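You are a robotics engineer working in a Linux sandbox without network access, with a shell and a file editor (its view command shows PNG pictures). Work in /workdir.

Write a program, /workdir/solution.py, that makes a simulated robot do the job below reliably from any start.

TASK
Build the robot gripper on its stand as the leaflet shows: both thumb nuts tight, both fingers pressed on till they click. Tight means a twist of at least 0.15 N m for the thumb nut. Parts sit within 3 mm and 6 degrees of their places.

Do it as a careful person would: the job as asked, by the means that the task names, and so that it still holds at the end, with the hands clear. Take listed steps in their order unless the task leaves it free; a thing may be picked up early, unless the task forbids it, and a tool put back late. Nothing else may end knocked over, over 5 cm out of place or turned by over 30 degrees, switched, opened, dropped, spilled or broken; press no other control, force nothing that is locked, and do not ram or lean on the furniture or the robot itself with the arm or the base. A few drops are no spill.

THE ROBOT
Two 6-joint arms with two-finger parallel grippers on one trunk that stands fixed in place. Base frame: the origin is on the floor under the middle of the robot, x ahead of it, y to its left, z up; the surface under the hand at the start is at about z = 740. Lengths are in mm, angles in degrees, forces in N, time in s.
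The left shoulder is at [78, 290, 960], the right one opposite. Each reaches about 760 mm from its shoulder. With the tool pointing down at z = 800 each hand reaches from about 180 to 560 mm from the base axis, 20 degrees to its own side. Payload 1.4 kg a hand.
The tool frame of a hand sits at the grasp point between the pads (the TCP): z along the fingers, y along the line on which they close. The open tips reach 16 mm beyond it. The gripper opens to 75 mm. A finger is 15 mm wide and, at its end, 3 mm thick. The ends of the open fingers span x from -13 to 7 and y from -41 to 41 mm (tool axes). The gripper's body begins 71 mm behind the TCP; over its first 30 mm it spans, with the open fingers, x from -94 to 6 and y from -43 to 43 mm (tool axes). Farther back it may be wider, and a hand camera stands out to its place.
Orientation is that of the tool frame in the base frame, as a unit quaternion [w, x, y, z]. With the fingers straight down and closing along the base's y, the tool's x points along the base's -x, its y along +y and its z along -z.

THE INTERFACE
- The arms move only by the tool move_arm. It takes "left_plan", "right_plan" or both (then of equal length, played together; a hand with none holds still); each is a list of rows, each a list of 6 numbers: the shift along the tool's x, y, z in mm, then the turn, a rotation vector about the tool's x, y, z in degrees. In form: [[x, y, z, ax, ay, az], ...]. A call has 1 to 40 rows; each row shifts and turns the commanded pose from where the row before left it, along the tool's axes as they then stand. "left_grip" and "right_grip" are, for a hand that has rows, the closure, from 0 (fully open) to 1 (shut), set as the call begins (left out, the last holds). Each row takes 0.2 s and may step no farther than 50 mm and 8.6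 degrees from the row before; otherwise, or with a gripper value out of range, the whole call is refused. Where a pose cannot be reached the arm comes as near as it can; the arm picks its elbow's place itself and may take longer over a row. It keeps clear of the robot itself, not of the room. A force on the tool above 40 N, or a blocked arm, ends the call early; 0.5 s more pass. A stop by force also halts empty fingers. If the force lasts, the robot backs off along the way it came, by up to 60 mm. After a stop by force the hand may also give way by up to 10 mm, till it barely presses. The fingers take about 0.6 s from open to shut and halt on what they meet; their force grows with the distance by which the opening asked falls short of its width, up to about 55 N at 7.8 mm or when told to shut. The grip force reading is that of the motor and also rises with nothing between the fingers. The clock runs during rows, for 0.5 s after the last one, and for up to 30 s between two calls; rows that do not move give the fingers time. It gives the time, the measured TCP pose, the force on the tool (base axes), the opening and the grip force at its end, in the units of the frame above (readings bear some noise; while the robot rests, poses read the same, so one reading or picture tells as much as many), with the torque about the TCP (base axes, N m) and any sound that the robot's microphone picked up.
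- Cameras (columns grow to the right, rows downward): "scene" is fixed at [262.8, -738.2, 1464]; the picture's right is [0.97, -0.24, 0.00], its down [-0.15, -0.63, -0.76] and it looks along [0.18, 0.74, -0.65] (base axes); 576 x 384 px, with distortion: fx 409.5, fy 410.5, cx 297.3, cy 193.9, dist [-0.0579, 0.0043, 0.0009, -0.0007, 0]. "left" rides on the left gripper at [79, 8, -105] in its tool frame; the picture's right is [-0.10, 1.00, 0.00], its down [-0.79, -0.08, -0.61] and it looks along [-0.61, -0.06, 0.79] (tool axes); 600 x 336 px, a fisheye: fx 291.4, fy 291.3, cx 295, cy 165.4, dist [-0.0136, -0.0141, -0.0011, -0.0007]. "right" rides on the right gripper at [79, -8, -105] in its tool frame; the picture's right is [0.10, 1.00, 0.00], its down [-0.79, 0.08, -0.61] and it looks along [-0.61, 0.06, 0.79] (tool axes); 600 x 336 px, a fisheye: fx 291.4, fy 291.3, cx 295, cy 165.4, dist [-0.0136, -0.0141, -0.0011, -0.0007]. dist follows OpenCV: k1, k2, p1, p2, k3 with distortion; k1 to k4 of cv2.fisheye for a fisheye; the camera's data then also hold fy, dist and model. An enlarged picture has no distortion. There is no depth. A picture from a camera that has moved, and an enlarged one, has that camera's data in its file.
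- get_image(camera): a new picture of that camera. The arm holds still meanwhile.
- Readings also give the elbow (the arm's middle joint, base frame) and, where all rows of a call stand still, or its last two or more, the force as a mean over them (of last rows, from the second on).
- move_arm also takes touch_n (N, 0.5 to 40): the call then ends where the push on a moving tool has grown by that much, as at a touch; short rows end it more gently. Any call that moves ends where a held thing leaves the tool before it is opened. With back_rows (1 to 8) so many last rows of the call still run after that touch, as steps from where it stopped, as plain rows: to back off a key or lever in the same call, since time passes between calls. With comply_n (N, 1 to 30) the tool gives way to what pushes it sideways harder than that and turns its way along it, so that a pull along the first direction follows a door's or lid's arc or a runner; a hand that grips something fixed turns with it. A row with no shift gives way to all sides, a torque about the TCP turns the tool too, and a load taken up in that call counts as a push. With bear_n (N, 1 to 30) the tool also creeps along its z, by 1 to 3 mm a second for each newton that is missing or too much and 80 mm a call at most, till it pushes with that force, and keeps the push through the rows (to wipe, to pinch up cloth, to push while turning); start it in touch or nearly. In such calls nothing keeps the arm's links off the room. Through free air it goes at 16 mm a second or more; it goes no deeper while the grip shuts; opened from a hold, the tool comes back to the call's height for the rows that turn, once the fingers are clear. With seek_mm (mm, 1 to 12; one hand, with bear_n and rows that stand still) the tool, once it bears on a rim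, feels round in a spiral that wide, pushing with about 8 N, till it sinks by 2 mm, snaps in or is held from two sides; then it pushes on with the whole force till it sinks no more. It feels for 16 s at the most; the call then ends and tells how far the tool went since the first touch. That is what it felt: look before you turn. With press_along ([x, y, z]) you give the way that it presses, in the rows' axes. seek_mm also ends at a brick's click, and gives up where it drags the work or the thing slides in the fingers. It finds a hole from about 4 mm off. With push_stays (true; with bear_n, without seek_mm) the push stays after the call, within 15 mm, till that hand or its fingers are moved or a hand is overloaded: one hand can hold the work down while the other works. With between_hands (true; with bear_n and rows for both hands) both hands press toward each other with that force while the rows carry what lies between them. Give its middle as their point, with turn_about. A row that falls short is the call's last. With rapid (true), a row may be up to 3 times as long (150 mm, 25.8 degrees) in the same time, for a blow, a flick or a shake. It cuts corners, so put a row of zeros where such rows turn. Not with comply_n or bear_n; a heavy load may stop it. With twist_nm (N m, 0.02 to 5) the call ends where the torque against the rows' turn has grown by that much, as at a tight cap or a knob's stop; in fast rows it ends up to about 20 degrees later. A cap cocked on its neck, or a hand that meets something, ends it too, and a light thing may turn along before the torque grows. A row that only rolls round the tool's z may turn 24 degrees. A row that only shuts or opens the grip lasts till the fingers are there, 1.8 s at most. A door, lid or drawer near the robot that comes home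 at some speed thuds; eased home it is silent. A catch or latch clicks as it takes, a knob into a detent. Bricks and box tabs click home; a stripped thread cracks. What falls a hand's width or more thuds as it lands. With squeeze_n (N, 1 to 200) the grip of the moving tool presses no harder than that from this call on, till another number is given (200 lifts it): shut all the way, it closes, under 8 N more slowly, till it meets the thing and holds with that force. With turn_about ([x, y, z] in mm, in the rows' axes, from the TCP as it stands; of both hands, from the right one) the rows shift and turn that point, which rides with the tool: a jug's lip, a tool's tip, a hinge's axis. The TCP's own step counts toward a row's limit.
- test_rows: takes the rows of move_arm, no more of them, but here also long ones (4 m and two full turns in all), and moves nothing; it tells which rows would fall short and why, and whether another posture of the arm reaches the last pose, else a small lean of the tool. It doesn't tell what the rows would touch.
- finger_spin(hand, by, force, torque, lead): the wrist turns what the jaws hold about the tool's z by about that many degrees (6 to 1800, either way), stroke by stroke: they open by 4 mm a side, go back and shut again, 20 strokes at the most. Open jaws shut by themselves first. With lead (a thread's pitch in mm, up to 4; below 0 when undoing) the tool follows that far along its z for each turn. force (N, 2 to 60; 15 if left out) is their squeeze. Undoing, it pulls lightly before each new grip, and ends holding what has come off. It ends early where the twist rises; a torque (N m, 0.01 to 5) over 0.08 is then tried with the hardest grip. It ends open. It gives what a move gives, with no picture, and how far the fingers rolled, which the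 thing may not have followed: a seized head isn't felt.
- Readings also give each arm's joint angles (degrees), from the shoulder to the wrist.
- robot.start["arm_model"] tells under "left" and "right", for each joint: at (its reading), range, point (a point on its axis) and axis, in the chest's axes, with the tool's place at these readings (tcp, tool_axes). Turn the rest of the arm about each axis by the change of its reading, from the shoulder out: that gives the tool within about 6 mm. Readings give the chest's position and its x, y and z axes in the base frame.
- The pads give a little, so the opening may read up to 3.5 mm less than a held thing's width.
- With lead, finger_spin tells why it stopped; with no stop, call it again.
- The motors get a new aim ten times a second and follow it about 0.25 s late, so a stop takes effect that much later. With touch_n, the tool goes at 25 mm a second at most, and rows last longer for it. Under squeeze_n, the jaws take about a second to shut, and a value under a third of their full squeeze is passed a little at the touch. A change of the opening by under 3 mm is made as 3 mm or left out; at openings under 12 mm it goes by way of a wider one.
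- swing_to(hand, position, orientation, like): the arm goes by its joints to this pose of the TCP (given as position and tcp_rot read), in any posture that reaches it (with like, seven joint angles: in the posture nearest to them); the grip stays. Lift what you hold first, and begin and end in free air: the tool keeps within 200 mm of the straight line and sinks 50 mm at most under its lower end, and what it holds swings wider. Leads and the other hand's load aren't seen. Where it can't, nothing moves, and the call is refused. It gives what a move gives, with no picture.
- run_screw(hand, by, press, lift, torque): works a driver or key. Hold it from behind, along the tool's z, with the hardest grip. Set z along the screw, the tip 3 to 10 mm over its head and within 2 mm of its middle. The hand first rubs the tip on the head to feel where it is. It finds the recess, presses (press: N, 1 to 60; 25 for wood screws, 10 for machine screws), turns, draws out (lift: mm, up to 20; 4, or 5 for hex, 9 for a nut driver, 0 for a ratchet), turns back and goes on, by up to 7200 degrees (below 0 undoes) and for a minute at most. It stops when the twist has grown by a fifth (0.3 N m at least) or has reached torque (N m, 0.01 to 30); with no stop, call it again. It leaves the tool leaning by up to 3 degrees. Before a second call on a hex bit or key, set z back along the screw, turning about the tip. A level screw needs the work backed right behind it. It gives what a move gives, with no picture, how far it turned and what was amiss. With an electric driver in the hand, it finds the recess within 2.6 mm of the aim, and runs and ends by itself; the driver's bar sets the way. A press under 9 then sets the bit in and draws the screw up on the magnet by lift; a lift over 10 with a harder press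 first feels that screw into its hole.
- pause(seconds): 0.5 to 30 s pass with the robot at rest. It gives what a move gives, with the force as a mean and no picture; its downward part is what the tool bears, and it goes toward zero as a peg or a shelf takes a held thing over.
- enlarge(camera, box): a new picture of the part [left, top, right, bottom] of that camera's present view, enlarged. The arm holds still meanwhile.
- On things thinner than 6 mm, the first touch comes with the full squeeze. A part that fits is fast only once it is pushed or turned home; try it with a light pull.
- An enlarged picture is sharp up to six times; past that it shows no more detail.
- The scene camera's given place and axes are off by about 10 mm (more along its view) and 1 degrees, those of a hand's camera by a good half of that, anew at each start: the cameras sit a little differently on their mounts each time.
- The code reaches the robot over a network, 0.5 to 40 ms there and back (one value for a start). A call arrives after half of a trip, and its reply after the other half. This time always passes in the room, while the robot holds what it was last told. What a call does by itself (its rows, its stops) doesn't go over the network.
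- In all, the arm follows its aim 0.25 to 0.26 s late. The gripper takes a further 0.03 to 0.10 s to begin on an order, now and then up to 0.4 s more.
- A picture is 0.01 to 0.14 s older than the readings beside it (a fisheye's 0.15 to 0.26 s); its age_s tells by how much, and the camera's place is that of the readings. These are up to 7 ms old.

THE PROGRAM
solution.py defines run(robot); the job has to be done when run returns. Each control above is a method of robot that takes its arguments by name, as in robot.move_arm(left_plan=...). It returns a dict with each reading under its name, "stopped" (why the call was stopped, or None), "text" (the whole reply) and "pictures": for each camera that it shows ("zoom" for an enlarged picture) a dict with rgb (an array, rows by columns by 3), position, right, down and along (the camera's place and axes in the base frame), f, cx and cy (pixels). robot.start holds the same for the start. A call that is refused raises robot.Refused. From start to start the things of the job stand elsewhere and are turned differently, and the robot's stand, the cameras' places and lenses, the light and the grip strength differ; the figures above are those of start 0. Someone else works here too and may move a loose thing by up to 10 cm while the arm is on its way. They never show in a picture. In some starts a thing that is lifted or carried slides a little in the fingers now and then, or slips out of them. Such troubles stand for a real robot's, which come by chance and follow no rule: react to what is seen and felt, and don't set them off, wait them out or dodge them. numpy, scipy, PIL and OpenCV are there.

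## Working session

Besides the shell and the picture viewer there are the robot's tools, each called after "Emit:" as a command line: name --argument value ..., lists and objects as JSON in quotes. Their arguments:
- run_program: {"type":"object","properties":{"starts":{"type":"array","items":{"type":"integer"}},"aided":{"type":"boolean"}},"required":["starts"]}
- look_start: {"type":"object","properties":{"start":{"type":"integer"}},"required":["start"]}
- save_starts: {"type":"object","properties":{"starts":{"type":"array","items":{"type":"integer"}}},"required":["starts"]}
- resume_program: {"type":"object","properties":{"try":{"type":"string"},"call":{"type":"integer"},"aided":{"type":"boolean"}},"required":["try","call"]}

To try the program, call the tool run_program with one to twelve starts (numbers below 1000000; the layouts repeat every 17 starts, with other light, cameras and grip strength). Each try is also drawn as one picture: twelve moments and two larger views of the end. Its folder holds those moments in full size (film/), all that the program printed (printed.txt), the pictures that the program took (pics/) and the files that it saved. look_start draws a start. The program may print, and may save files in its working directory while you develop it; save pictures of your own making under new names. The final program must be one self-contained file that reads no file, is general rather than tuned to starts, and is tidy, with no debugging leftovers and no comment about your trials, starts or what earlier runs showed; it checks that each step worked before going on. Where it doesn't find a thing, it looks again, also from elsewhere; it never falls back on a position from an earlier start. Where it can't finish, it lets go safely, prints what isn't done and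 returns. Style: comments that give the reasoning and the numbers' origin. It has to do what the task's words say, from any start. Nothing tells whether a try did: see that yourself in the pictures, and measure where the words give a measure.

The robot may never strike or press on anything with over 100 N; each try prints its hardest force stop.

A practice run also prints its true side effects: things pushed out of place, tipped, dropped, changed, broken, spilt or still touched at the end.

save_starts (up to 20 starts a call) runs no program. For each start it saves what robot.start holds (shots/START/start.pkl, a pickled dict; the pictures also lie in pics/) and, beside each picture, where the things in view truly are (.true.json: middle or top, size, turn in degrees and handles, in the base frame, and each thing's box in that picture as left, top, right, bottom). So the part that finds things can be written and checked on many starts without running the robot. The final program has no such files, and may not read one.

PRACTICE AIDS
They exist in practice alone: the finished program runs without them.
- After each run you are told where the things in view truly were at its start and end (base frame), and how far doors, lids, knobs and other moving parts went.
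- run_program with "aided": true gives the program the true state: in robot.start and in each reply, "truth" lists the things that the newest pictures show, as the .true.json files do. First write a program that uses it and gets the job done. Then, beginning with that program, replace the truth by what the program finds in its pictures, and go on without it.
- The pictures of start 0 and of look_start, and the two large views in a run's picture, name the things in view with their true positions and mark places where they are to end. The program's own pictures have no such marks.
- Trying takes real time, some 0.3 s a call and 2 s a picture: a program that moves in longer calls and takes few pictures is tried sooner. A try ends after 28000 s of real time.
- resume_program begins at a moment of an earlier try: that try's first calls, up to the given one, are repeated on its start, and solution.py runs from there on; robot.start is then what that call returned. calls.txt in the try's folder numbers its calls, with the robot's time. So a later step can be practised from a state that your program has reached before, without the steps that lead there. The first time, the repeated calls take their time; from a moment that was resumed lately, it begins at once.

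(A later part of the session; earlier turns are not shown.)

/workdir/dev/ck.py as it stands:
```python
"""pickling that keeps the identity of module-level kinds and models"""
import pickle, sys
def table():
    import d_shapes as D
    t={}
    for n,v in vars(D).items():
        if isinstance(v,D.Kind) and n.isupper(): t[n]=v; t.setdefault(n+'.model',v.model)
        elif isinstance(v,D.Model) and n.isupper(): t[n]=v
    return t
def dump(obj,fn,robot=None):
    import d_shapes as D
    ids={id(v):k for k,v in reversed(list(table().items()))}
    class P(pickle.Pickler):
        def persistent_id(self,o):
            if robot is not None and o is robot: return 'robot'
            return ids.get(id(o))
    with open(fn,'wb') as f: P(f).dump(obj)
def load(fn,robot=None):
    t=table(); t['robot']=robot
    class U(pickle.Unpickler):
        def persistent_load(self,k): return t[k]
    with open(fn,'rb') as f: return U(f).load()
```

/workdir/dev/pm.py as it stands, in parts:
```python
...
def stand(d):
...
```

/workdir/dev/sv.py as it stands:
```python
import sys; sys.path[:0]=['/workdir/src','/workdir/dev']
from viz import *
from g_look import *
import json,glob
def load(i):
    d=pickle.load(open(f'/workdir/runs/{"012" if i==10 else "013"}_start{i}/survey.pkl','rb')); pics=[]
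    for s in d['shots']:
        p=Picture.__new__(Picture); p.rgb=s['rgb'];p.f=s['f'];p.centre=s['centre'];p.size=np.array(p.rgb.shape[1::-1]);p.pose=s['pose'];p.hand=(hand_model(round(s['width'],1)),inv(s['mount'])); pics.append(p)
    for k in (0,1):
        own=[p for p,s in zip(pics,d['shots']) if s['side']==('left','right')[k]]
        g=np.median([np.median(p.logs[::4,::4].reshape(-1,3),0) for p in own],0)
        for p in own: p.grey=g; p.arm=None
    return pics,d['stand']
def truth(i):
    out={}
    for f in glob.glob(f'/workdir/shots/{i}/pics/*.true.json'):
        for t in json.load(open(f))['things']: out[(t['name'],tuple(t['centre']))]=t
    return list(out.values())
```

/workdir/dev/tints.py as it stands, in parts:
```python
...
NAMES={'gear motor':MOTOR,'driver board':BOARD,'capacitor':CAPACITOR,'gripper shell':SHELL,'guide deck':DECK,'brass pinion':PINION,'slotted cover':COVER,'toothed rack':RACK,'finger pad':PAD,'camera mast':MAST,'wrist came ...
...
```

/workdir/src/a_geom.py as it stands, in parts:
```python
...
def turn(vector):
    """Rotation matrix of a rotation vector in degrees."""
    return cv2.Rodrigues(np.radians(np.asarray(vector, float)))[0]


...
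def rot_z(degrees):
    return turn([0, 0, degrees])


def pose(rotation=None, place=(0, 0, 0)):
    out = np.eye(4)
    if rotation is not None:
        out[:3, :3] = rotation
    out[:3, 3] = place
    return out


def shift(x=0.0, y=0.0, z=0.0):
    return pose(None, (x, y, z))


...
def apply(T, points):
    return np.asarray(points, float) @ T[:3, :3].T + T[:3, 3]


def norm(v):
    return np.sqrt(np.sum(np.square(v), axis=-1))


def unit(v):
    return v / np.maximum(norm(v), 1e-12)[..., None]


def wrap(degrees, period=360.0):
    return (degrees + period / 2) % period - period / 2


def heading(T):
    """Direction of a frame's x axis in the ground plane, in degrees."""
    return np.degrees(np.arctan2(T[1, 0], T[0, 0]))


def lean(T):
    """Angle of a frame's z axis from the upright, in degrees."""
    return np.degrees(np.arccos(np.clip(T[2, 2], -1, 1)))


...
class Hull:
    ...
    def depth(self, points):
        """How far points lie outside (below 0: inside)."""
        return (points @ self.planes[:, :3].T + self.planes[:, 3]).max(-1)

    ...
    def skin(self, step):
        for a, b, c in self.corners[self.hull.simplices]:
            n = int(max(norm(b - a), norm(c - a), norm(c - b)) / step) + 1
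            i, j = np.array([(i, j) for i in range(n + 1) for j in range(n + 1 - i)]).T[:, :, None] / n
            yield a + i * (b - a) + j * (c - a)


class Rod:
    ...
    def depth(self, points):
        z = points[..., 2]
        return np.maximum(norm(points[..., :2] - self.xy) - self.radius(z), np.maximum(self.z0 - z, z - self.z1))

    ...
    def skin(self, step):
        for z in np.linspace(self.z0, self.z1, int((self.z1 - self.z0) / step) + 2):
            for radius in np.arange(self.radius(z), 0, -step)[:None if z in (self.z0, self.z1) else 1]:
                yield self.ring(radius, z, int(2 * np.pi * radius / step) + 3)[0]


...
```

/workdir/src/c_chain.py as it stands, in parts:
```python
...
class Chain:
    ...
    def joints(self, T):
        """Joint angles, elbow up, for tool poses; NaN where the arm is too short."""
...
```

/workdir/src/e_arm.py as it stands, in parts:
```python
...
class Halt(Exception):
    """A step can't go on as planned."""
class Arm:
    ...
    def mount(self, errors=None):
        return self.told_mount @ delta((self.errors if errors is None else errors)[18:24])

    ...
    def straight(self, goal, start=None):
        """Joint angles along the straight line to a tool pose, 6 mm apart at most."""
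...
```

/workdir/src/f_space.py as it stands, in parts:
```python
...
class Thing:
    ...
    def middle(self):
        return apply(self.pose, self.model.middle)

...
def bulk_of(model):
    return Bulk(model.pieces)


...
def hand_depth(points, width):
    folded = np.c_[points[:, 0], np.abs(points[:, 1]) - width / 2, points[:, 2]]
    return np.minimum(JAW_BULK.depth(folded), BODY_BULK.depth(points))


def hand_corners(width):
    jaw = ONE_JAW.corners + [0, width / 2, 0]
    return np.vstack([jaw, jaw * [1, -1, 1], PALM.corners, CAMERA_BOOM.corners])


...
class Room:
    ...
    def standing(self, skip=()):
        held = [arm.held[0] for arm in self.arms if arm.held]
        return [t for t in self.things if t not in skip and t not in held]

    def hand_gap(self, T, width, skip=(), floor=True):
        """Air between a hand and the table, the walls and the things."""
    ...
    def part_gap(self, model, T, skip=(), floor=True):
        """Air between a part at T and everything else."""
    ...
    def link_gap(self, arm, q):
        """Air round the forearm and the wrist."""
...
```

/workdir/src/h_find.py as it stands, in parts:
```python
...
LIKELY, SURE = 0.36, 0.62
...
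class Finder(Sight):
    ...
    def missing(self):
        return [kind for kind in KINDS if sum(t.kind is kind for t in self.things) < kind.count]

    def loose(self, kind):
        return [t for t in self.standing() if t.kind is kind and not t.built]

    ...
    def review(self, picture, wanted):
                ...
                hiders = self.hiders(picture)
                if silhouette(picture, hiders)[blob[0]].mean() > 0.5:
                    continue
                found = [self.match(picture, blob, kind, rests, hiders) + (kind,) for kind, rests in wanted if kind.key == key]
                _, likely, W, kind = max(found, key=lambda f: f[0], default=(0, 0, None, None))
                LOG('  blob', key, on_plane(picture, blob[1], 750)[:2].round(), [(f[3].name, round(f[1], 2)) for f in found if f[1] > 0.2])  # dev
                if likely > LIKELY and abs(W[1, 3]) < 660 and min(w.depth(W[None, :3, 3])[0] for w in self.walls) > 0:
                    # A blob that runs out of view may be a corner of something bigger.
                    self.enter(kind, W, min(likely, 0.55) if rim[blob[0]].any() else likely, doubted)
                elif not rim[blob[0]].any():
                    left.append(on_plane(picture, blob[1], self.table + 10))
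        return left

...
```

```bash
cd /workdir; cat > dev/chk.py <<'E'
from sv import *
from h_find import *
from tints import NAMES
import ck
def check(fn,i):
    n,c=ck.load(fn); tr=truth(i%17); out=[]
    for t in c.things:
        if t.kind:
            m=min([q for q in tr if NAMES[q['name']] is t.kind],key=lambda q:norm(q['centre']-t.middle()))
            d=t.middle()-m['centre']; y=wrap(heading(t.pose)-m['yaw'],t.kind.period or 1e-3)
            out.append(norm(d[:2]))
            if norm(d[:2])>3 or (abs(y)>3 and t.kind is not FINGER) or t.likely<SURE: print('   off',t,d.round(),round(y))
    print(i,'median',np.median(out).round(1),'missing',[k.name for k in c.missing()],len(c.things),c.stand.pose[:3,3],round(heading(c.stand.pose),1),(inv(c.stand.pose)@c.easel)[:2,3])
if __name__=='__main__':
  for d in sys.argv[1:]: check(d+'/ck_found.pkl',int(d.split('start')[1]))
E
python dev/chk.py runs/014_start*; tail -qn1 runs/014*/log.txt; grep -c review runs/014*/log.txt; sed -n 1,200p runs/014_start11/log.txt | cut -c1-170 | grep -v "\[\]$"
```

```text
   off driver board@[440, 154, 763]/0.40 [-1. -1. -1.] 1
   off finger pad@[541, -104, 752]/0.63 [ 1. -1. -1.] 4
   off finger@[370, -380, 747]/0.74 [-162. -204.   -1.] -119
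11 median 1.5 missing [] 20 [466.43 -45.1  739.91] -90.0 [ 30. 182.]
   off driver board@[534, 126, 763]/0.55 [ 0.  1. -1.] 0
   off finger@[413, -237, 747]/0.74 [147. 135.  -1.] 1
   off shell@[228, 150, 762]/0.60 [ 0. -3. -1.] 0
12 median 1.7 missing [] 20 [414.12 -94.31 740.11] -90.0 [ 50. 214.]
   off camera@[326, -397, 752]/0.65 [ 2. -2. -0.] -2
   off finger@[625, -251, 747]/0.85 [ -14. -234.   -1.] -101
   off thumb nut@[495, -168, 748]/0.50 [-0. -0. -1.] 0
   off thumb nut@[627, 160, 748]/0.60 [-0. -1. -1.] 0
   off shell@[690, 305, 760]/0.80 [-3. -2. -3.] 0
13 median 1.5 missing [] 20 [515.76   4.55 740.09] -90.1 [ 30. 210.]
   off finger@[554, 6, 747]/0.84 [198. 212.  -1.] 11
   off finger pad@[395, -36, 753]/0.84 [-1. -3. -0.] 3
9 median 1.7 missing [] 20 [465.76  53.38 740.11] -90.2 [ 50. 194.]
 118  212.7 checkpoint found cpu 50.73
 104  213.9 checkpoint found cpu 51.23
  88  156.4 checkpoint found cpu 38.70
  82  154.1 checkpoint found cpu 37.36
runs/014_start11/log.txt:41
runs/014_start12/log.txt:34
runs/014_start13/log.txt:28
runs/014_start9/log.txt:24
  34   61.4   blob brass [359. -66.] [[thumb nut 0.73]]
  34   61.4   blob blue [ 333. -199.] [[capacitor 0.82]]
  34   61.4   blob black [306. -77.] [[motor 0.22] [finger pad 0.33] [camera 0.67]]
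  34   61.4   blob grey [293. 210.] [[shell 0.20] [rack 0.75]]
  34   61.4   blob grey [ 388. -262.] [[shell 0.23]]
  36   65.8   blob orange [433. 166.] [[finger 0.33]]
  36   65.8   blob wood [184. 374.] [[holder 0.22]]
  36   65.8   blob wood [433. 167.] [[holder 0.40]]
  36   65.8   blob grey [321. 396.] [[shell 0.39] [deck 0.72] [rest 0.35]]
  36   65.8   blob grey [223. 296.] [[rack 0.26]]
  38   71.5   blob grey [435. 464.] [[shell 0.29] [rack 0.21]]
  38   71.5   blob grey [249. 377.] [[rack 0.27]]
  40   74.4   blob grey [450. 427.] [[shell 0.93] [rest 0.47]]
  48   87.5   blob orange [ 535. -170.] [[finger 0.68]]
  48   87.5   blob brass [547.  41.] [[pinion 0.40] [thumb nut 0.31]]
  48   87.5   blob brass [525. -35.] [[thumb nut 0.60]]
  48   87.5   blob black [543. -92.] [[finger pad 0.36]]
  48   87.5   blob black [612. -24.] [[motor 0.71] [finger pad 0.24]]
  50   91.7 review [pinion@[549, 37, 750]/0.40 thumb nut@[517, -29, 749]/0.60]
  50   91.7   blob brass [549.  41.] [[pinion 0.48] [thumb nut 0.34]]
  50   91.7   blob brass [521. -28.] [[thumb nut 0.80]]
  52   95.2 review [capacitor@[331, -194, 754]/0.55]
  52   95.2   blob blue [ 334. -193.] [[capacitor 0.77]]
  52   95.2   blob black [ 256. -245.] [[motor 0.22] [finger pad 0.51]]
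  52   95.2   blob black [322. -69.] [[camera 0.26]]
  54   98.3 review [finger pad@[256, -246, 753]/0.51]
  54   98.3   blob orange [ 368. -376.] [[finger 0.63]]
  54   98.3   blob black [ 257. -246.] [[finger pad 0.59]]
  54   98.3   blob grey [ 407. -328.] [[shell 0.22] [rest 0.76]]
  58  105.4   blob grey [ 431. -663.] [[shell 0.38] [rest 0.27]]
  60  109.1   blob grey [ 870. -542.] [[shell 0.30] [rest 0.25]]
  62  111.8   blob grey [ 878. -330.] [[rest 0.32]]
  64  114.7 review [finger@[531, -175, 747]/0.55 cover@[414, -333, 761]/0.55]
  64  114.7   blob orange [ 530. -178.] [[finger 0.73]]
  64  114.7   blob grey [ 410. -333.] [[shell 0.21] [rest 0.81]]
  66  119.1 review [motor@[598, -2, 768]/0.55]
  66  119.1   blob brass [367. -70.] [[thumb nut 0.74]]
  66  119.1   blob black [ 544. -102.] [[finger pad 0.63]]
  66  119.1   blob black [319. -84.] [[finger pad 0.24] [camera 0.36]]
  66  119.1   blob black [593. -15.] [[motor 0.74]]
  75  135.9   blob grey [261. 364.] [[rack 0.39]]
  79  142.7 review [deck@[324, 385, 747]/0.55]
  79  142.7   blob grey [321. 387.] [[shell 0.25] [deck 0.84] [rest 0.37]]
  79  142.7   blob grey [238. 359.] [[shell 0.29] [rack 0.76]]
  81  146.4 review [rack@[239, 357, 757]/0.55]
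  81  146.4   blob grey [239. 359.] [[shell 0.39] [rack 0.66]]
  83  150.0 review [shell@[455, 408, 761]/0.55]
  83  150.0   blob black [444. 453.] [[camera 0.22]]
```

```bash
cd /workdir; sed -i 's/self.enter(kind, W, min(likely, 0.55) if rim\[blob\[0\]\].any() else likely, doubted)/self.enter(kind, W, likely * (0.85 if rim[blob[0]].any() else 1), doubted)/' src/h_find.py
cat > src/i_grasp.py <<'E'
from h_find import *


# ----------------------------------------------------------------------------------------------
# Choosing grips: which arm takes a part how, and whether it has to set it down on the way.
# ----------------------------------------------------------------------------------------------

STANDOFF = 55.0  # the hand stops this far short of a part, to look at it
REGRASP = 7.0  # what setting a part down and taking it anew costs, on the scale of the grips' costs


class Holds:
    """All ways to hold a kind of part: the tool's pose in the part's frame, the width, the cost."""

    def __init__(self, kind):
        found = []
        for axis, width, point, cost in kind.grips:
            for y in (axis, -axis):
                for angle in range(0, 360, 10):
                    z = turn(angle * y) @ np.roll(axis, 1)
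                    R = np.c_[np.cross(y, z), y, z]
                    T = pose(R, point - R @ PINCH)
                    inside = apply(inv(T), kind.model.skin())
                    if hand_depth(inside, width).min() > -0.6 and BODY_BULK.depth(inside).min() > 4:
                        found.append((T, width, cost))
        self.tools, self.widths, self.costs = (np.array(v, float) for v in zip(*found))
        self.corners = np.array([apply(T, hand_corners(w + 10)) for T, w in zip(self.tools, self.widths)])


holds_of = lru_cache(maxsize=None)(Holds)


class Site:
    """A pose at which an arm is to take or leave a part, with a cost for each hold. The costs come
    from the reach alone at first; check() adds what the surroundings allow."""

    def __init__(self, room, arm, thing, W, extra=0.0, step=None):
        self.room, self.arm, self.thing, self.step = room, arm, thing, step
        self.holds, self.checked = holds_of(thing.kind), {}
        self.parts = W @ thing.kind.turns
        self.tools = self.parts[:, None] @ self.holds.tools
        z = self.tools[..., :3, 2]
        floor = np.array([(self.holds.corners @ P[2, :3]).min(1) + P[2, 3] for P in self.parts]) - room.table
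        usable = (z[..., 2] < -0.15) & (floor > 1.8)
        tools = self.tools[usable]
        raised, backed = shift(0, 0, step.clear + 12 if step else 30) @ tools, tools @ shift(0, 0, -STANDOFF)
        margin = np.min([arm.margin(arm.chain.joints(T)) for T in ([tools, raised] if step else [tools, raised, backed])], 0)
        leaning = np.degrees(np.arccos(np.clip(-tools[:, 2, 2], -1, 1)))
        # The camera sees best from 20 to 60 degrees above a part; from straight above the jaws hide its foot.
        view = np.degrees(np.arcsin(unit(tools[:, :3, :3] @ (arm.mount()[:3, 3] - PINCH))[:, 2]))
        cost = (leaning / 45) ** 2 + (np.maximum(16 - margin, 0) / 7) ** 2 + np.maximum(4 - floor[usable], 0) / 2
        cost += np.maximum(np.abs(view - 42) - 20, 0) / (8 if step else 25)
        if step:
            cost += step.hold_cost(arm, tools)
        self.table = np.full(usable.shape, np.inf)
        self.table[usable] = np.where(margin > 4, cost + extra, np.inf)
        self.costs = self.table.min(0)

    def check(self, h):
        """Settle the cost of a hold, and the best of the part's equal turns for it."""
        room, width, best = self.room, self.holds.widths[h], (np.inf, None, None)
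        for s in np.argsort(self.table[:, h]):
            if self.table[s, h] >= best[0]:
                break
            T = self.tools[s, h]
            if self.step:
                way = [shift(0, 0, up) @ T for up in np.arange(0, self.step.clear + 12, 15)]
            else:
                way = [T, T @ shift(0, 0, -0.4 * STANDOFF), T @ shift(0, 0, -STANDOFF), shift(0, 0, 15) @ T]
            for spare, dearer in ((9, 0),) if self.step else ((22, 0), (11, 1.0)):
                opening = min(width + spare, OPEN)
                gap = FAR
                for W in way:
                    gap = min(gap, room.hand_gap(W, opening, [self.thing], floor=False))
                    if gap < 2:
                        break
                cost = self.table[s, h] + dearer + (max(7 - gap, 0) / 3) ** 2
                if gap >= 2 and cost < best[0] and room.link_gap(self.arm, self.arm.chain.joints(T)) > 8:
                    best = cost, s, opening
        self.costs[h], self.checked[h] = best[0], best[1:]

    def choice(self, h):
        """The part's pose, the tool's pose and the opening for a checked hold."""
        s, opening = self.checked[h]
        return self.parts[s], self.tools[s, h], opening


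class Planner(Finder):
    def free_spots(self, thing, count=5):
        """Places on the table with the most room round them, well apart."""
        grid = np.array([(x, y, self.table + 8) for x in range(250, 481, 25) for y in range(-375, 376, 25)])
        room = np.min([bulk_of(t.model).depth(apply(inv(t.pose), grid)) - (40 if t is self.stand else 0)
                       for t in self.standing([thing])] + [wall.depth(grid) - 40 for wall in self.walls], 0)
        score = np.minimum(room, thing.model.radius + 60) - 0.06 * np.abs(grid[:, 1]) - 0.05 * np.abs(grid[:, 0] - 340)
        spots = []
        for k in np.argsort(-score):
            if room[k] > 0.5 * thing.model.radius + 15 and all(norm(grid[k] - p) > 110 for p in spots):
                spots.append(grid[k])
        return [p - [0, 0, 8] for p in spots[:count]]

    def stopovers(self, thing):
        """Poses in which a part could be set down, with what each costs beyond a plain regrasp."""
        kind, found = thing.kind, []
        for spot in self.free_spots(thing):
            for k, rest in enumerate(kind.rests):
                upright = abs(rest[2, 2]) > 0.99
                for angle in range(0, (kind.period or 1) if upright else 360, 30):
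                    W = pose(rot_z(angle)) @ rest
                    W = shift(*spot) @ shift(*-apply(W, kind.model.middle)[:2]) @ W
                    if self.part_gap(kind.model, W, [thing], floor=False) > 15:
                        found.append((W, (0.0 if k == 0 or kind is FINGER and k == 1 else 1.0) + 2.0 * (kind is BOARD)))
        return found

    def plan(self, thing, step, shunned=()):
        """The first leg of the cheapest way to bring a part to its seat: (hold, site to take it from,
        site to leave it at). shunned lists (arm, tool pose in the part) of holds that have failed."""
        holds = holds_of(thing.kind)
        starts = [Site(self, arm, thing, thing.pose) for arm in self.arms]
        seats = [Site(self, arm, thing, shift(0, 0, step.drop) @ step.seat(self), step=step) for arm in self.arms]
        own = np.array([holds.costs] * 2)
        for arm, T in shunned:
            own[self.arms.index(arm)] += 2.0 * (norm((holds.tools[:, :3, :3] - T[:3, :3]).reshape(-1, 9)) < 0.4)
        best = self.cheapest(starts, seats, [[], []], own)
        if best[0] > REGRASP + 4:
            stops = self.stopovers(thing)
            best = self.cheapest(starts, seats, [[Site(self, arm, thing, *s) for s in stops] for arm in self.arms], own)
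        if best[0] == np.inf:
            raise Halt("no grip brings the %s to its place" % thing.kind.name)
        LOG('plan', thing, best[0], [(s.arm.side, 'seat' if s.step else s.choice(h)[0][:3, 3].round(), holds.widths[h], round(180 - lean(s.choice(h)[1])), s.costs[h]) for h, s in best[1]])  # dev
        (h, start), (_, end) = best[1][:2]
        return h, start, end

    def cheapest(self, starts, seats, stops, own):
        """Shortest path over sites and holds; the sites on the best path are checked until it stands."""
        between = np.array([[site.costs for site in sites] for sites in stops]).reshape(2, len(stops[0]), len(own[0]))
        for _ in range(3000):
            # ahead[n][arm, hold]: the cost still to come with the part in hand and n stopovers allowed.
            ahead, onward = [np.array([site.costs for site in seats])], []
            for _ in range(3 if stops[0] else 0):
                onward.append((between + (own + ahead[-1])[:, None]).min((0, 2)) + REGRASP)
                ahead.append(np.minimum(ahead[0], (between + onward[-1][:, None]).min(1)))
            total = np.array([site.costs for site in starts]) + own + ahead[-1]
            if total.min() == np.inf:
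                break
            a, h = np.unravel_index(total.argmin(), total.shape)
            path, n = [(h, starts[a])], len(onward)
            while ahead[n][a, h] < ahead[0][a, h]:
                n -= 1
                m = (between[a, :, h] + onward[n]).argmin()
                path.append((h, stops[a][m]))
                a, h = np.unravel_index((between[:, m] + own + ahead[n]).argmin(), own.shape)
                path.append((h, stops[a][m]))
            path.append((h, seats[a]))
            fresh = [(h, site) for h, site in path if h not in site.checked]
            if not fresh:
                return total.min(), path
            for h, site in fresh:
                site.check(h)
                a = self.arms.index(site.arm)
                if site in stops[a]:
                    between[a, stops[a].index(site), h] = site.costs[h]
        return np.inf, None
E
cat > src/e_steps.py <<'E'
E
rm src/e_steps.py
cat >> src/i_grasp.py <<'E'


# ----------------------------------------------------------------------------------------------
# The leaflet's steps.
# ----------------------------------------------------------------------------------------------

class Step:
    """Put a part at a place in the stand's frame, or in the frame of the part from an earlier step.

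    rim: the height over the seat at which the part meets its guide. clear: the height from which it
    is lowered straight. drop: the height from which it slides home by itself, the jaws being in the way.
    play: how far off it may be at the rim."""

    def __init__(self, kind, place, rim, play, clear=0.0, drop=0.0, on=None):
        self.kind, self.place, self.rim, self.play, self.drop, self.on = kind, place, rim, play, drop, on
        self.clear = max(clear, rim + 8)

    def seat(self, room):
        return (room.placed[self.on].pose if self.on else room.stand.pose) @ self.place

    def hold_cost(self, arm, tools):
        return 0.0


HALF = pose(rot_z(180))
RACK_STEPS = [Step(RACK, T @ shift(-16, -17.5, 85.9), 10.6, 0.6, clear=32) for T in (np.eye(4), HALF)]
FINGER_STEPS = [Step(FINGER, shift(-5.5, 9.55, 22), 12, 1.0, on=step) for step in RACK_STEPS]
MAST_STEP = Step(MAST, shift(0, -58, 30.2), 14, 0.7)
STEPS = [Step(MOTOR, shift(0, 0, 37.6), 10, 0.5, clear=25),
         Step(CAPACITOR, shift(32, 0, 37.6), 7.8, 0.5, clear=45),
         Step(BOARD, shift(-32, 0, 37.6), 10.7, 0.5, clear=45),
         Step(SHELL, shift(0, 0, 33.9), 3.7, 1.5, clear=88),
         Step(DECK, shift(0, 0, 79.9), 35.4, 1.2, drop=2),
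         Step(PINION, shift(0, 0, 85.9), 9.7, 1.0),
         *RACK_STEPS,
         Step(COVER, shift(0, 0, 96.5), 23.4, 1.0, drop=6),
         *[Step(NUT, shift(x, 0, 102.3), 13, 1.0, drop=9) for x in STUDS],
         *FINGER_STEPS,
         *[Step(PAD, shift(0, 8.6, 46), 20, 0.6, on=step) for step in FINGER_STEPS],
         MAST_STEP,
         Step(CAMERA, shift(0, 0, 46), 14, 0.6, on=MAST_STEP)]
E
cat > dev/plantest.py <<'E'
from sv import *
from i_grasp import *
import ck,time,devlog
devlog.S.f=sys.stdout
def load_c(d):
    n,c=ck.load(d+'/ck_found.pkl'); c.__class__=Planner; c.placed={}; return c
if __name__=='__main__':
  for d in sys.argv[1:]:
    c=load_c(d); print(d,c.stand.pose[:2,3])
    for step in STEPS:
        t0=time.time(); t=c.loose(step.kind)[0]
        try: c.plan(t,step)
        except Halt as e: print(e,t)
        if time.time()-t0>1.5: print('   time',round(time.time()-t0,1))
        t.pose=step.seat(c); t.built=True; c.placed[step]=t
E
python dev/plantest.py runs/014_start13 runs/014_start11 | cut -c13-
```

```text
rt13 [515.76   4.55]
plan motor@[544, 285, 768]/0.80 0.39 [[left [544. 285. 739.] 30.00 20 0.20] [left seat 30.00 20 0.20]]
plan capacitor@[366, -196, 754]/0.90 5.23 [[right [ 367. -196.  740.] 16.00 30 0.44] [right seat 16.00 30 2.78]]
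plan driver board@[561, 219, 760]/0.78 3.76 [[left [561. 219. 742.] 34.00 11 0.13] [left seat 34.00 10 1.63]]
plan shell@[690, 305, 760]/0.80 3.12 [[left [690. 305. 737.] 56.00 40 1.25] [left seat 56.00 40 1.86]]
plan deck@[397, 422, 747]/0.89 6.07 [[left [397. 422. 738.] 56.00 10 0.97] [left seat 56.00 10 3.10]]
plan pinion@[310, 92, 750]/0.78 1.77 [[left [310.  92. 740.] 14.00 20 0.20] [left seat 14.00 20 1.57]]
plan rack@[379, 14, 757]/0.65 8.93 [[left [379.  14. 740.] 8.00 0 0.00] [left [350. 350. 740.] 8.00 0 0.00] [left [350. 350. 740.] 8.00 30 0.44] [left seat 8.00 30 0.48]]
plan rack@[433, 195, 757]/0.81 6.63 [[left [433. 195. 740.] 8.00 50 1.98] [left seat 8.00 50 3.65]]
gs the cover to its place cover@[561, -365, 760]/0.80
plan thumb nut@[495, -168, 748]/0.50 3.56 [[right [ 495. -168.  739.] 22.00 40 2.01] [right seat 22.00 40 1.55]]
plan thumb nut@[627, 160, 748]/0.60 2.57 [[left [627. 160. 739.] 22.00 30 1.29] [left seat 22.00 30 1.28]]
gs the finger to its place finger@[638, -15, 747]/0.87
gs the finger to its place finger@[625, -251, 747]/0.85
plan finger pad@[438, -152, 753]/0.79 2.58 [[right [ 438. -152.  740.] 16.00 40 1.04] [right seat 16.00 40 1.55]]
plan finger pad@[553, -219, 753]/0.88 2.59 [[right [ 553. -219.  740.] 16.00 40 1.04] [right seat 16.00 40 1.55]]
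plan mast@[566, 168, 773]/0.77 3.01 [[left [567. 168. 743.] 14.00 40 1.15] [left seat 14.00 40 1.86]]
plan camera@[326, -397, 752]/0.65 1.19 [[right [ 326. -397.  740.] 42.00 30 0.44] [right seat 42.00 30 0.75]]
rt11 [466.43 -45.1 ]
plan motor@[600, -2, 768]/0.88 2.03 [[left [600.  -2. 739.] 30.00 30 1.58] [left seat 30.00 30 0.44]]
plan capacitor@[335, -194, 755]/0.90 1.94 [[right [ 335. -194.  740.] 16.00 10 0.05] [right seat 16.00 10 1.90]]
plan driver board@[440, 154, 763]/0.40 2.63 [[left [440. 154. 745.] 34.00 20 0.43] [left seat 34.00 20 0.20]]
plan shell@[455, 409, 761]/0.93 0.89 [[left [455. 409. 738.] 56.00 30 0.44] [left seat 56.00 30 0.44]]
plan deck@[324, 384, 747]/0.80 4.69 [[left [324. 384. 739.] 56.00 30 1.42] [left seat 56.00 30 1.28]]
plan pinion@[550, 38, 750]/0.68 0.44 [[left [550.  38. 740.] 14.00 20 0.20] [left seat 14.00 20 0.24]]
plan rack@[292, 203, 757]/0.75 1.39 [[left [292. 203. 740.] 8.00 20 0.19] [left seat 8.00 20 0.20]]
plan rack@[240, 356, 757]/0.85 8.40 [[left [240. 356. 740.] 8.00 1 0.00] [left [250.  -0. 740.] 8.00 0 0.00] [right [250.  -0. 740.] 8.00 20 0.20] [right seat 8.00 20 0.20]]
plan cover@[413, -333, 760]/0.91 1.34 [[right [ 413. -333.  757.] 56.00 20 0.20] [right seat 56.00 20 1.14]]
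gs the thumb nut to its place thumb nut@[519, -27, 749]/0.82
plan thumb nut@[363, -68, 749]/0.74 1.17 [[right [363. -69. 740.] 22.00 0 1.06] [right seat 22.00 0 0.12]]
gs the finger to its place finger@[531, -177, 747]/0.88
gs the finger to its place finger@[370, -380, 747]/0.74
plan finger pad@[256, -247, 753]/0.80 0.59 [[right [ 256. -247.  740.] 16.00 20 0.23] [right seat 16.00 20 0.36]]
plan finger pad@[541, -104, 752]/0.63 11.82 [[right [ 541. -104.  739.] 16.00 10 3.26] [right [250.   0. 740.] 16.00 10 0.16] [right [250.   0. 740.] 16.00 20 0.20] [right seat 16.00 20 0.20]]
plan mast@[470, 113, 775]/0.78 2.76 [[right [470. 113. 745.] 14.00 40 1.08] [right seat 14.00 40 1.68]]
plan camera@[305, -79, 752]/0.67 8.19 [[left [305. -79. 740.] 24.00 0 0.00] [left [350. 250. 740.] 24.00 0 0.00] [left [350. 250. 740.] 42.00 30 0.44] [left seat 42.00 30 0.75]]
```

```bash
cd /workdir; python - <<'E'
p='src/i_grasp.py'; s=open(p).read()
a=s.index('    def __init__(self, kind):\n        found'); b=s.index('holds_of = lru')
s=s[:a]+'''    def __init__(self, kind):
        found = []
        for axis, width, point, cost in kind.grips:
            for y in (axis, -axis):
                for angle in range(0, 360, 10):
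                    z = turn(angle * y) @ np.roll(axis, 1)
                    R = np.c_[np.cross(y, z), y, z]
                    found.append((pose(R, point - R @ PINCH), width, cost))
                    # Where the part lies too low for that, the jaws take less of it and keep 2.5 mm off the table.
                    for rest in kind.rests:
                        T = pose(R, point - R @ PINCH)
                        rise = 2.5 - apply(rest @ T, hand_corners(width))[:, 2].min()
                        if 0.7 < rise < 7.5 and abs(rest[2, :3] @ y) < 0.1 and rest[2, :3] @ z < -0.5:
                            found.append((shift(*rise * rest[2, :3]) @ T, width, cost + 0.2 * rise))
        insides = (apply(inv(T), kind.model.skin()) for T, _, _ in found)
        found = [hold for hold, inside in zip(found, insides)
                 if hand_depth(inside, hold[1]).min() > -0.6 and BODY_BULK.depth(inside).min() > 4]
        self.tools, self.widths, self.costs = (np.array(v, float) for v in zip(*found))
        self.corners = np.array([apply(T, hand_corners(w + 10)) for T, w in zip(self.tools, self.widths)])


'''+s[b:]
open(p,'w').write(s)
E
python dev/plantest.py runs/014_start13 runs/014_start11 | cut -c13- | grep "finger@\|gs the\|deck\|time"
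cat > tmp/d.py <<'E'
import sys; sys.path[:0]=['/workdir/src','/workdir/dev']
from plantest import *
c=load_c('runs/014_start13')
for step in STEPS[:8]:
    t=c.loose(step.kind)[0]; t.pose=step.seat(c); t.built=True; c.placed[step]=t
step=STEPS[8]; t=c.loose(COVER)[0]
for arm in c.arms:
    s=Site(c,arm,t,shift(0,0,step.drop)@step.seat(c),step=step); p=Site(c,arm,t,t.pose)
    print(arm.side,np.isfinite(s.costs).sum(),np.isfinite(p.costs).sum(),len(s.costs))
    for h in np.flatnonzero(np.isfinite(s.costs)): a=s.costs[h]; s.check(h); print(h,a,s.costs[h],p.costs[h],round(180-lean(s.tools[0,h])))
E
python tmp/d.py
```

```text
plan deck@[397, 422, 747]/0.89 6.07 [[left [397. 422. 738.] 56.00 10 0.97] [left seat 56.00 10 3.10]]
gs the finger to its place finger@[638, -15, 747]/0.87
gs the finger to its place finger@[625, -251, 747]/0.85
plan deck@[324, 384, 747]/0.80 4.69 [[left [324. 384. 739.] 56.00 30 1.42] [left seat 56.00 30 1.28]]
gs the thumb nut to its place thumb nut@[519, -27, 749]/0.82
plan finger@[531, -177, 747]/0.88 18.10 [[right [ 563. -185.  750.] 36.00 15 1.15] [right [250.  33. 751.] 36.00 16 0.87] [right [250.  33. 751.] 16.00 46 2.28] [right seat 16.00 50 4.77]]
plan finger@[370, -380, 747]/0.74 18.33 [[right [ 348. -405.  751.] 36.00 5 0.94] [right [234. -28. 751.] 36.00 5 0.83] [left [234. -28. 751.] 16.00 35 2.46] [left seat 16.00 60 5.28]]
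left 48 0 214
6 9.22424491346128 inf inf 80
7 7.2360186136861975 8.038995102174837 inf 70
8 5.346307904607615 6.222381345975977 inf 60
9 3.555272856077763 4.409233816014649 inf 50
10 1.8630497159599133 2.7729707175253466 inf 40
11 2.9318474832199874 3.8496069614156614 inf 30
20 3.5897658813400994 4.6183324841565785 inf 20
21 3.587955015054936 3.587955015054936 inf 20
22 4.636505259499103 5.66470645436803 inf 30
23 5.297810324922192 6.307712877995709 inf 40
24 5.186210556638565 6.184313645171408 inf 50
39 9.22424491346128 inf inf 80
40 7.2360186136861975 8.038995102174837 inf 70
41 5.346307904607615 6.222381345975977 inf 60
42 3.555272856077763 4.409233816014649 inf 50
43 1.8630497159599133 2.7729707175253466 inf 40
44 2.9318474832199874 3.8496069614156614 inf 30
53 3.5897658813400994 4.6183324841565785 inf 20
54 3.5879550150549475 3.5879550150549475 inf 20
55 4.636505259499103 5.66470645436803 inf 30
56 5.297810324922192 6.307712877995709 inf 40
57 5.186210556638565 6.184313645171408 inf 50
71 9.22424491346128 10.671727141871362 inf 80
72 7.2360186136861975 8.03913611366788 inf 70
73 5.346307904607615 6.158577596907215 inf 60
74 3.555272856077763 4.292255541237562 inf 50
75 3.555272856077763 3.555272856077763 inf 50
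76 1.8630497159599133 2.685856844684828 inf 40
77 1.8630497159599133 1.9442503502642858 inf 40
88 3.5890019160582716 4.180285751822513 inf 20
89 3.587955015054936 3.587955015054936 inf 20
90 4.635860616440876 5.708910973855744 inf 30
91 4.634886133946846 4.634886133946846 inf 30
92 5.29718852605854 6.366239672095146 inf 40
93 5.185480180570636 6.213904609897721 inf 50
106 9.22424491346128 10.671727141871362 inf 80
107 7.2360186136861975 8.03913611366788 inf 70
108 5.346307904607615 6.158577596907215 inf 60
109 3.555272856077763 4.292255541237562 inf 50
110 3.555272856077763 3.555272856077763 inf 50
111 1.8630497159599133 2.685856844684828 inf 40
112 1.8630497159599133 1.9442503502642858 inf 40
123 3.5890019160582716 4.180285751822513 inf 20
124 3.5879550150549475 3.5879550150549475 inf 20
125 4.6358606164408815 5.708910973855749 inf 30
126 4.634886133946852 4.634886133946852 inf 30
127 5.2971885260585445 6.36623967209515 inf 40
128 5.185480180570636 6.213904609897721 inf 50
right 24 28 214
6 8.915985850231808 inf inf 80
7 6.925999221601656 7.728975710090295 inf 70
8 5.034714303437305 5.910787744805667 inf 60
9 3.2421777733581365 4.096138733295023 inf 50
10 1.6180418709540878 2.527962872519521 inf 40
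39 8.915985850231808 inf inf 80
40 6.925999221601656 7.728975710090295 inf 70
41 5.034714303437305 5.910787744805667 inf 60
42 3.2421777733581365 4.096138733295023 inf 50
43 1.6180418709540878 2.527962872519521 inf 40
71 8.915985850231808 10.17035070236604 inf 80
72 6.925999221601656 7.729116721583337 inf 70
73 5.034714303437305 5.846983995736905 inf 60
74 3.2421777733581365 3.9791604585179354 inf 50
75 3.2421777733581365 3.2421777733581365 inf 50
76 1.703899482129342 2.526706610854257 inf 40
77 1.924388481826858 2.0055891161312305 inf 40
106 8.915985850231808 10.17035070236604 inf 80
107 6.925999221601656 7.729116721583337 inf 70
108 5.034714303437305 5.846983995736905 inf 60
109 3.2421777733581365 3.9791604585179354 inf 50
110 3.2421777733581365 3.2421777733581365 inf 50
111 1.7038994821293485 2.526706610854263 inf 40
112 1.924388481826858 2.0055891161312305 inf 40
```

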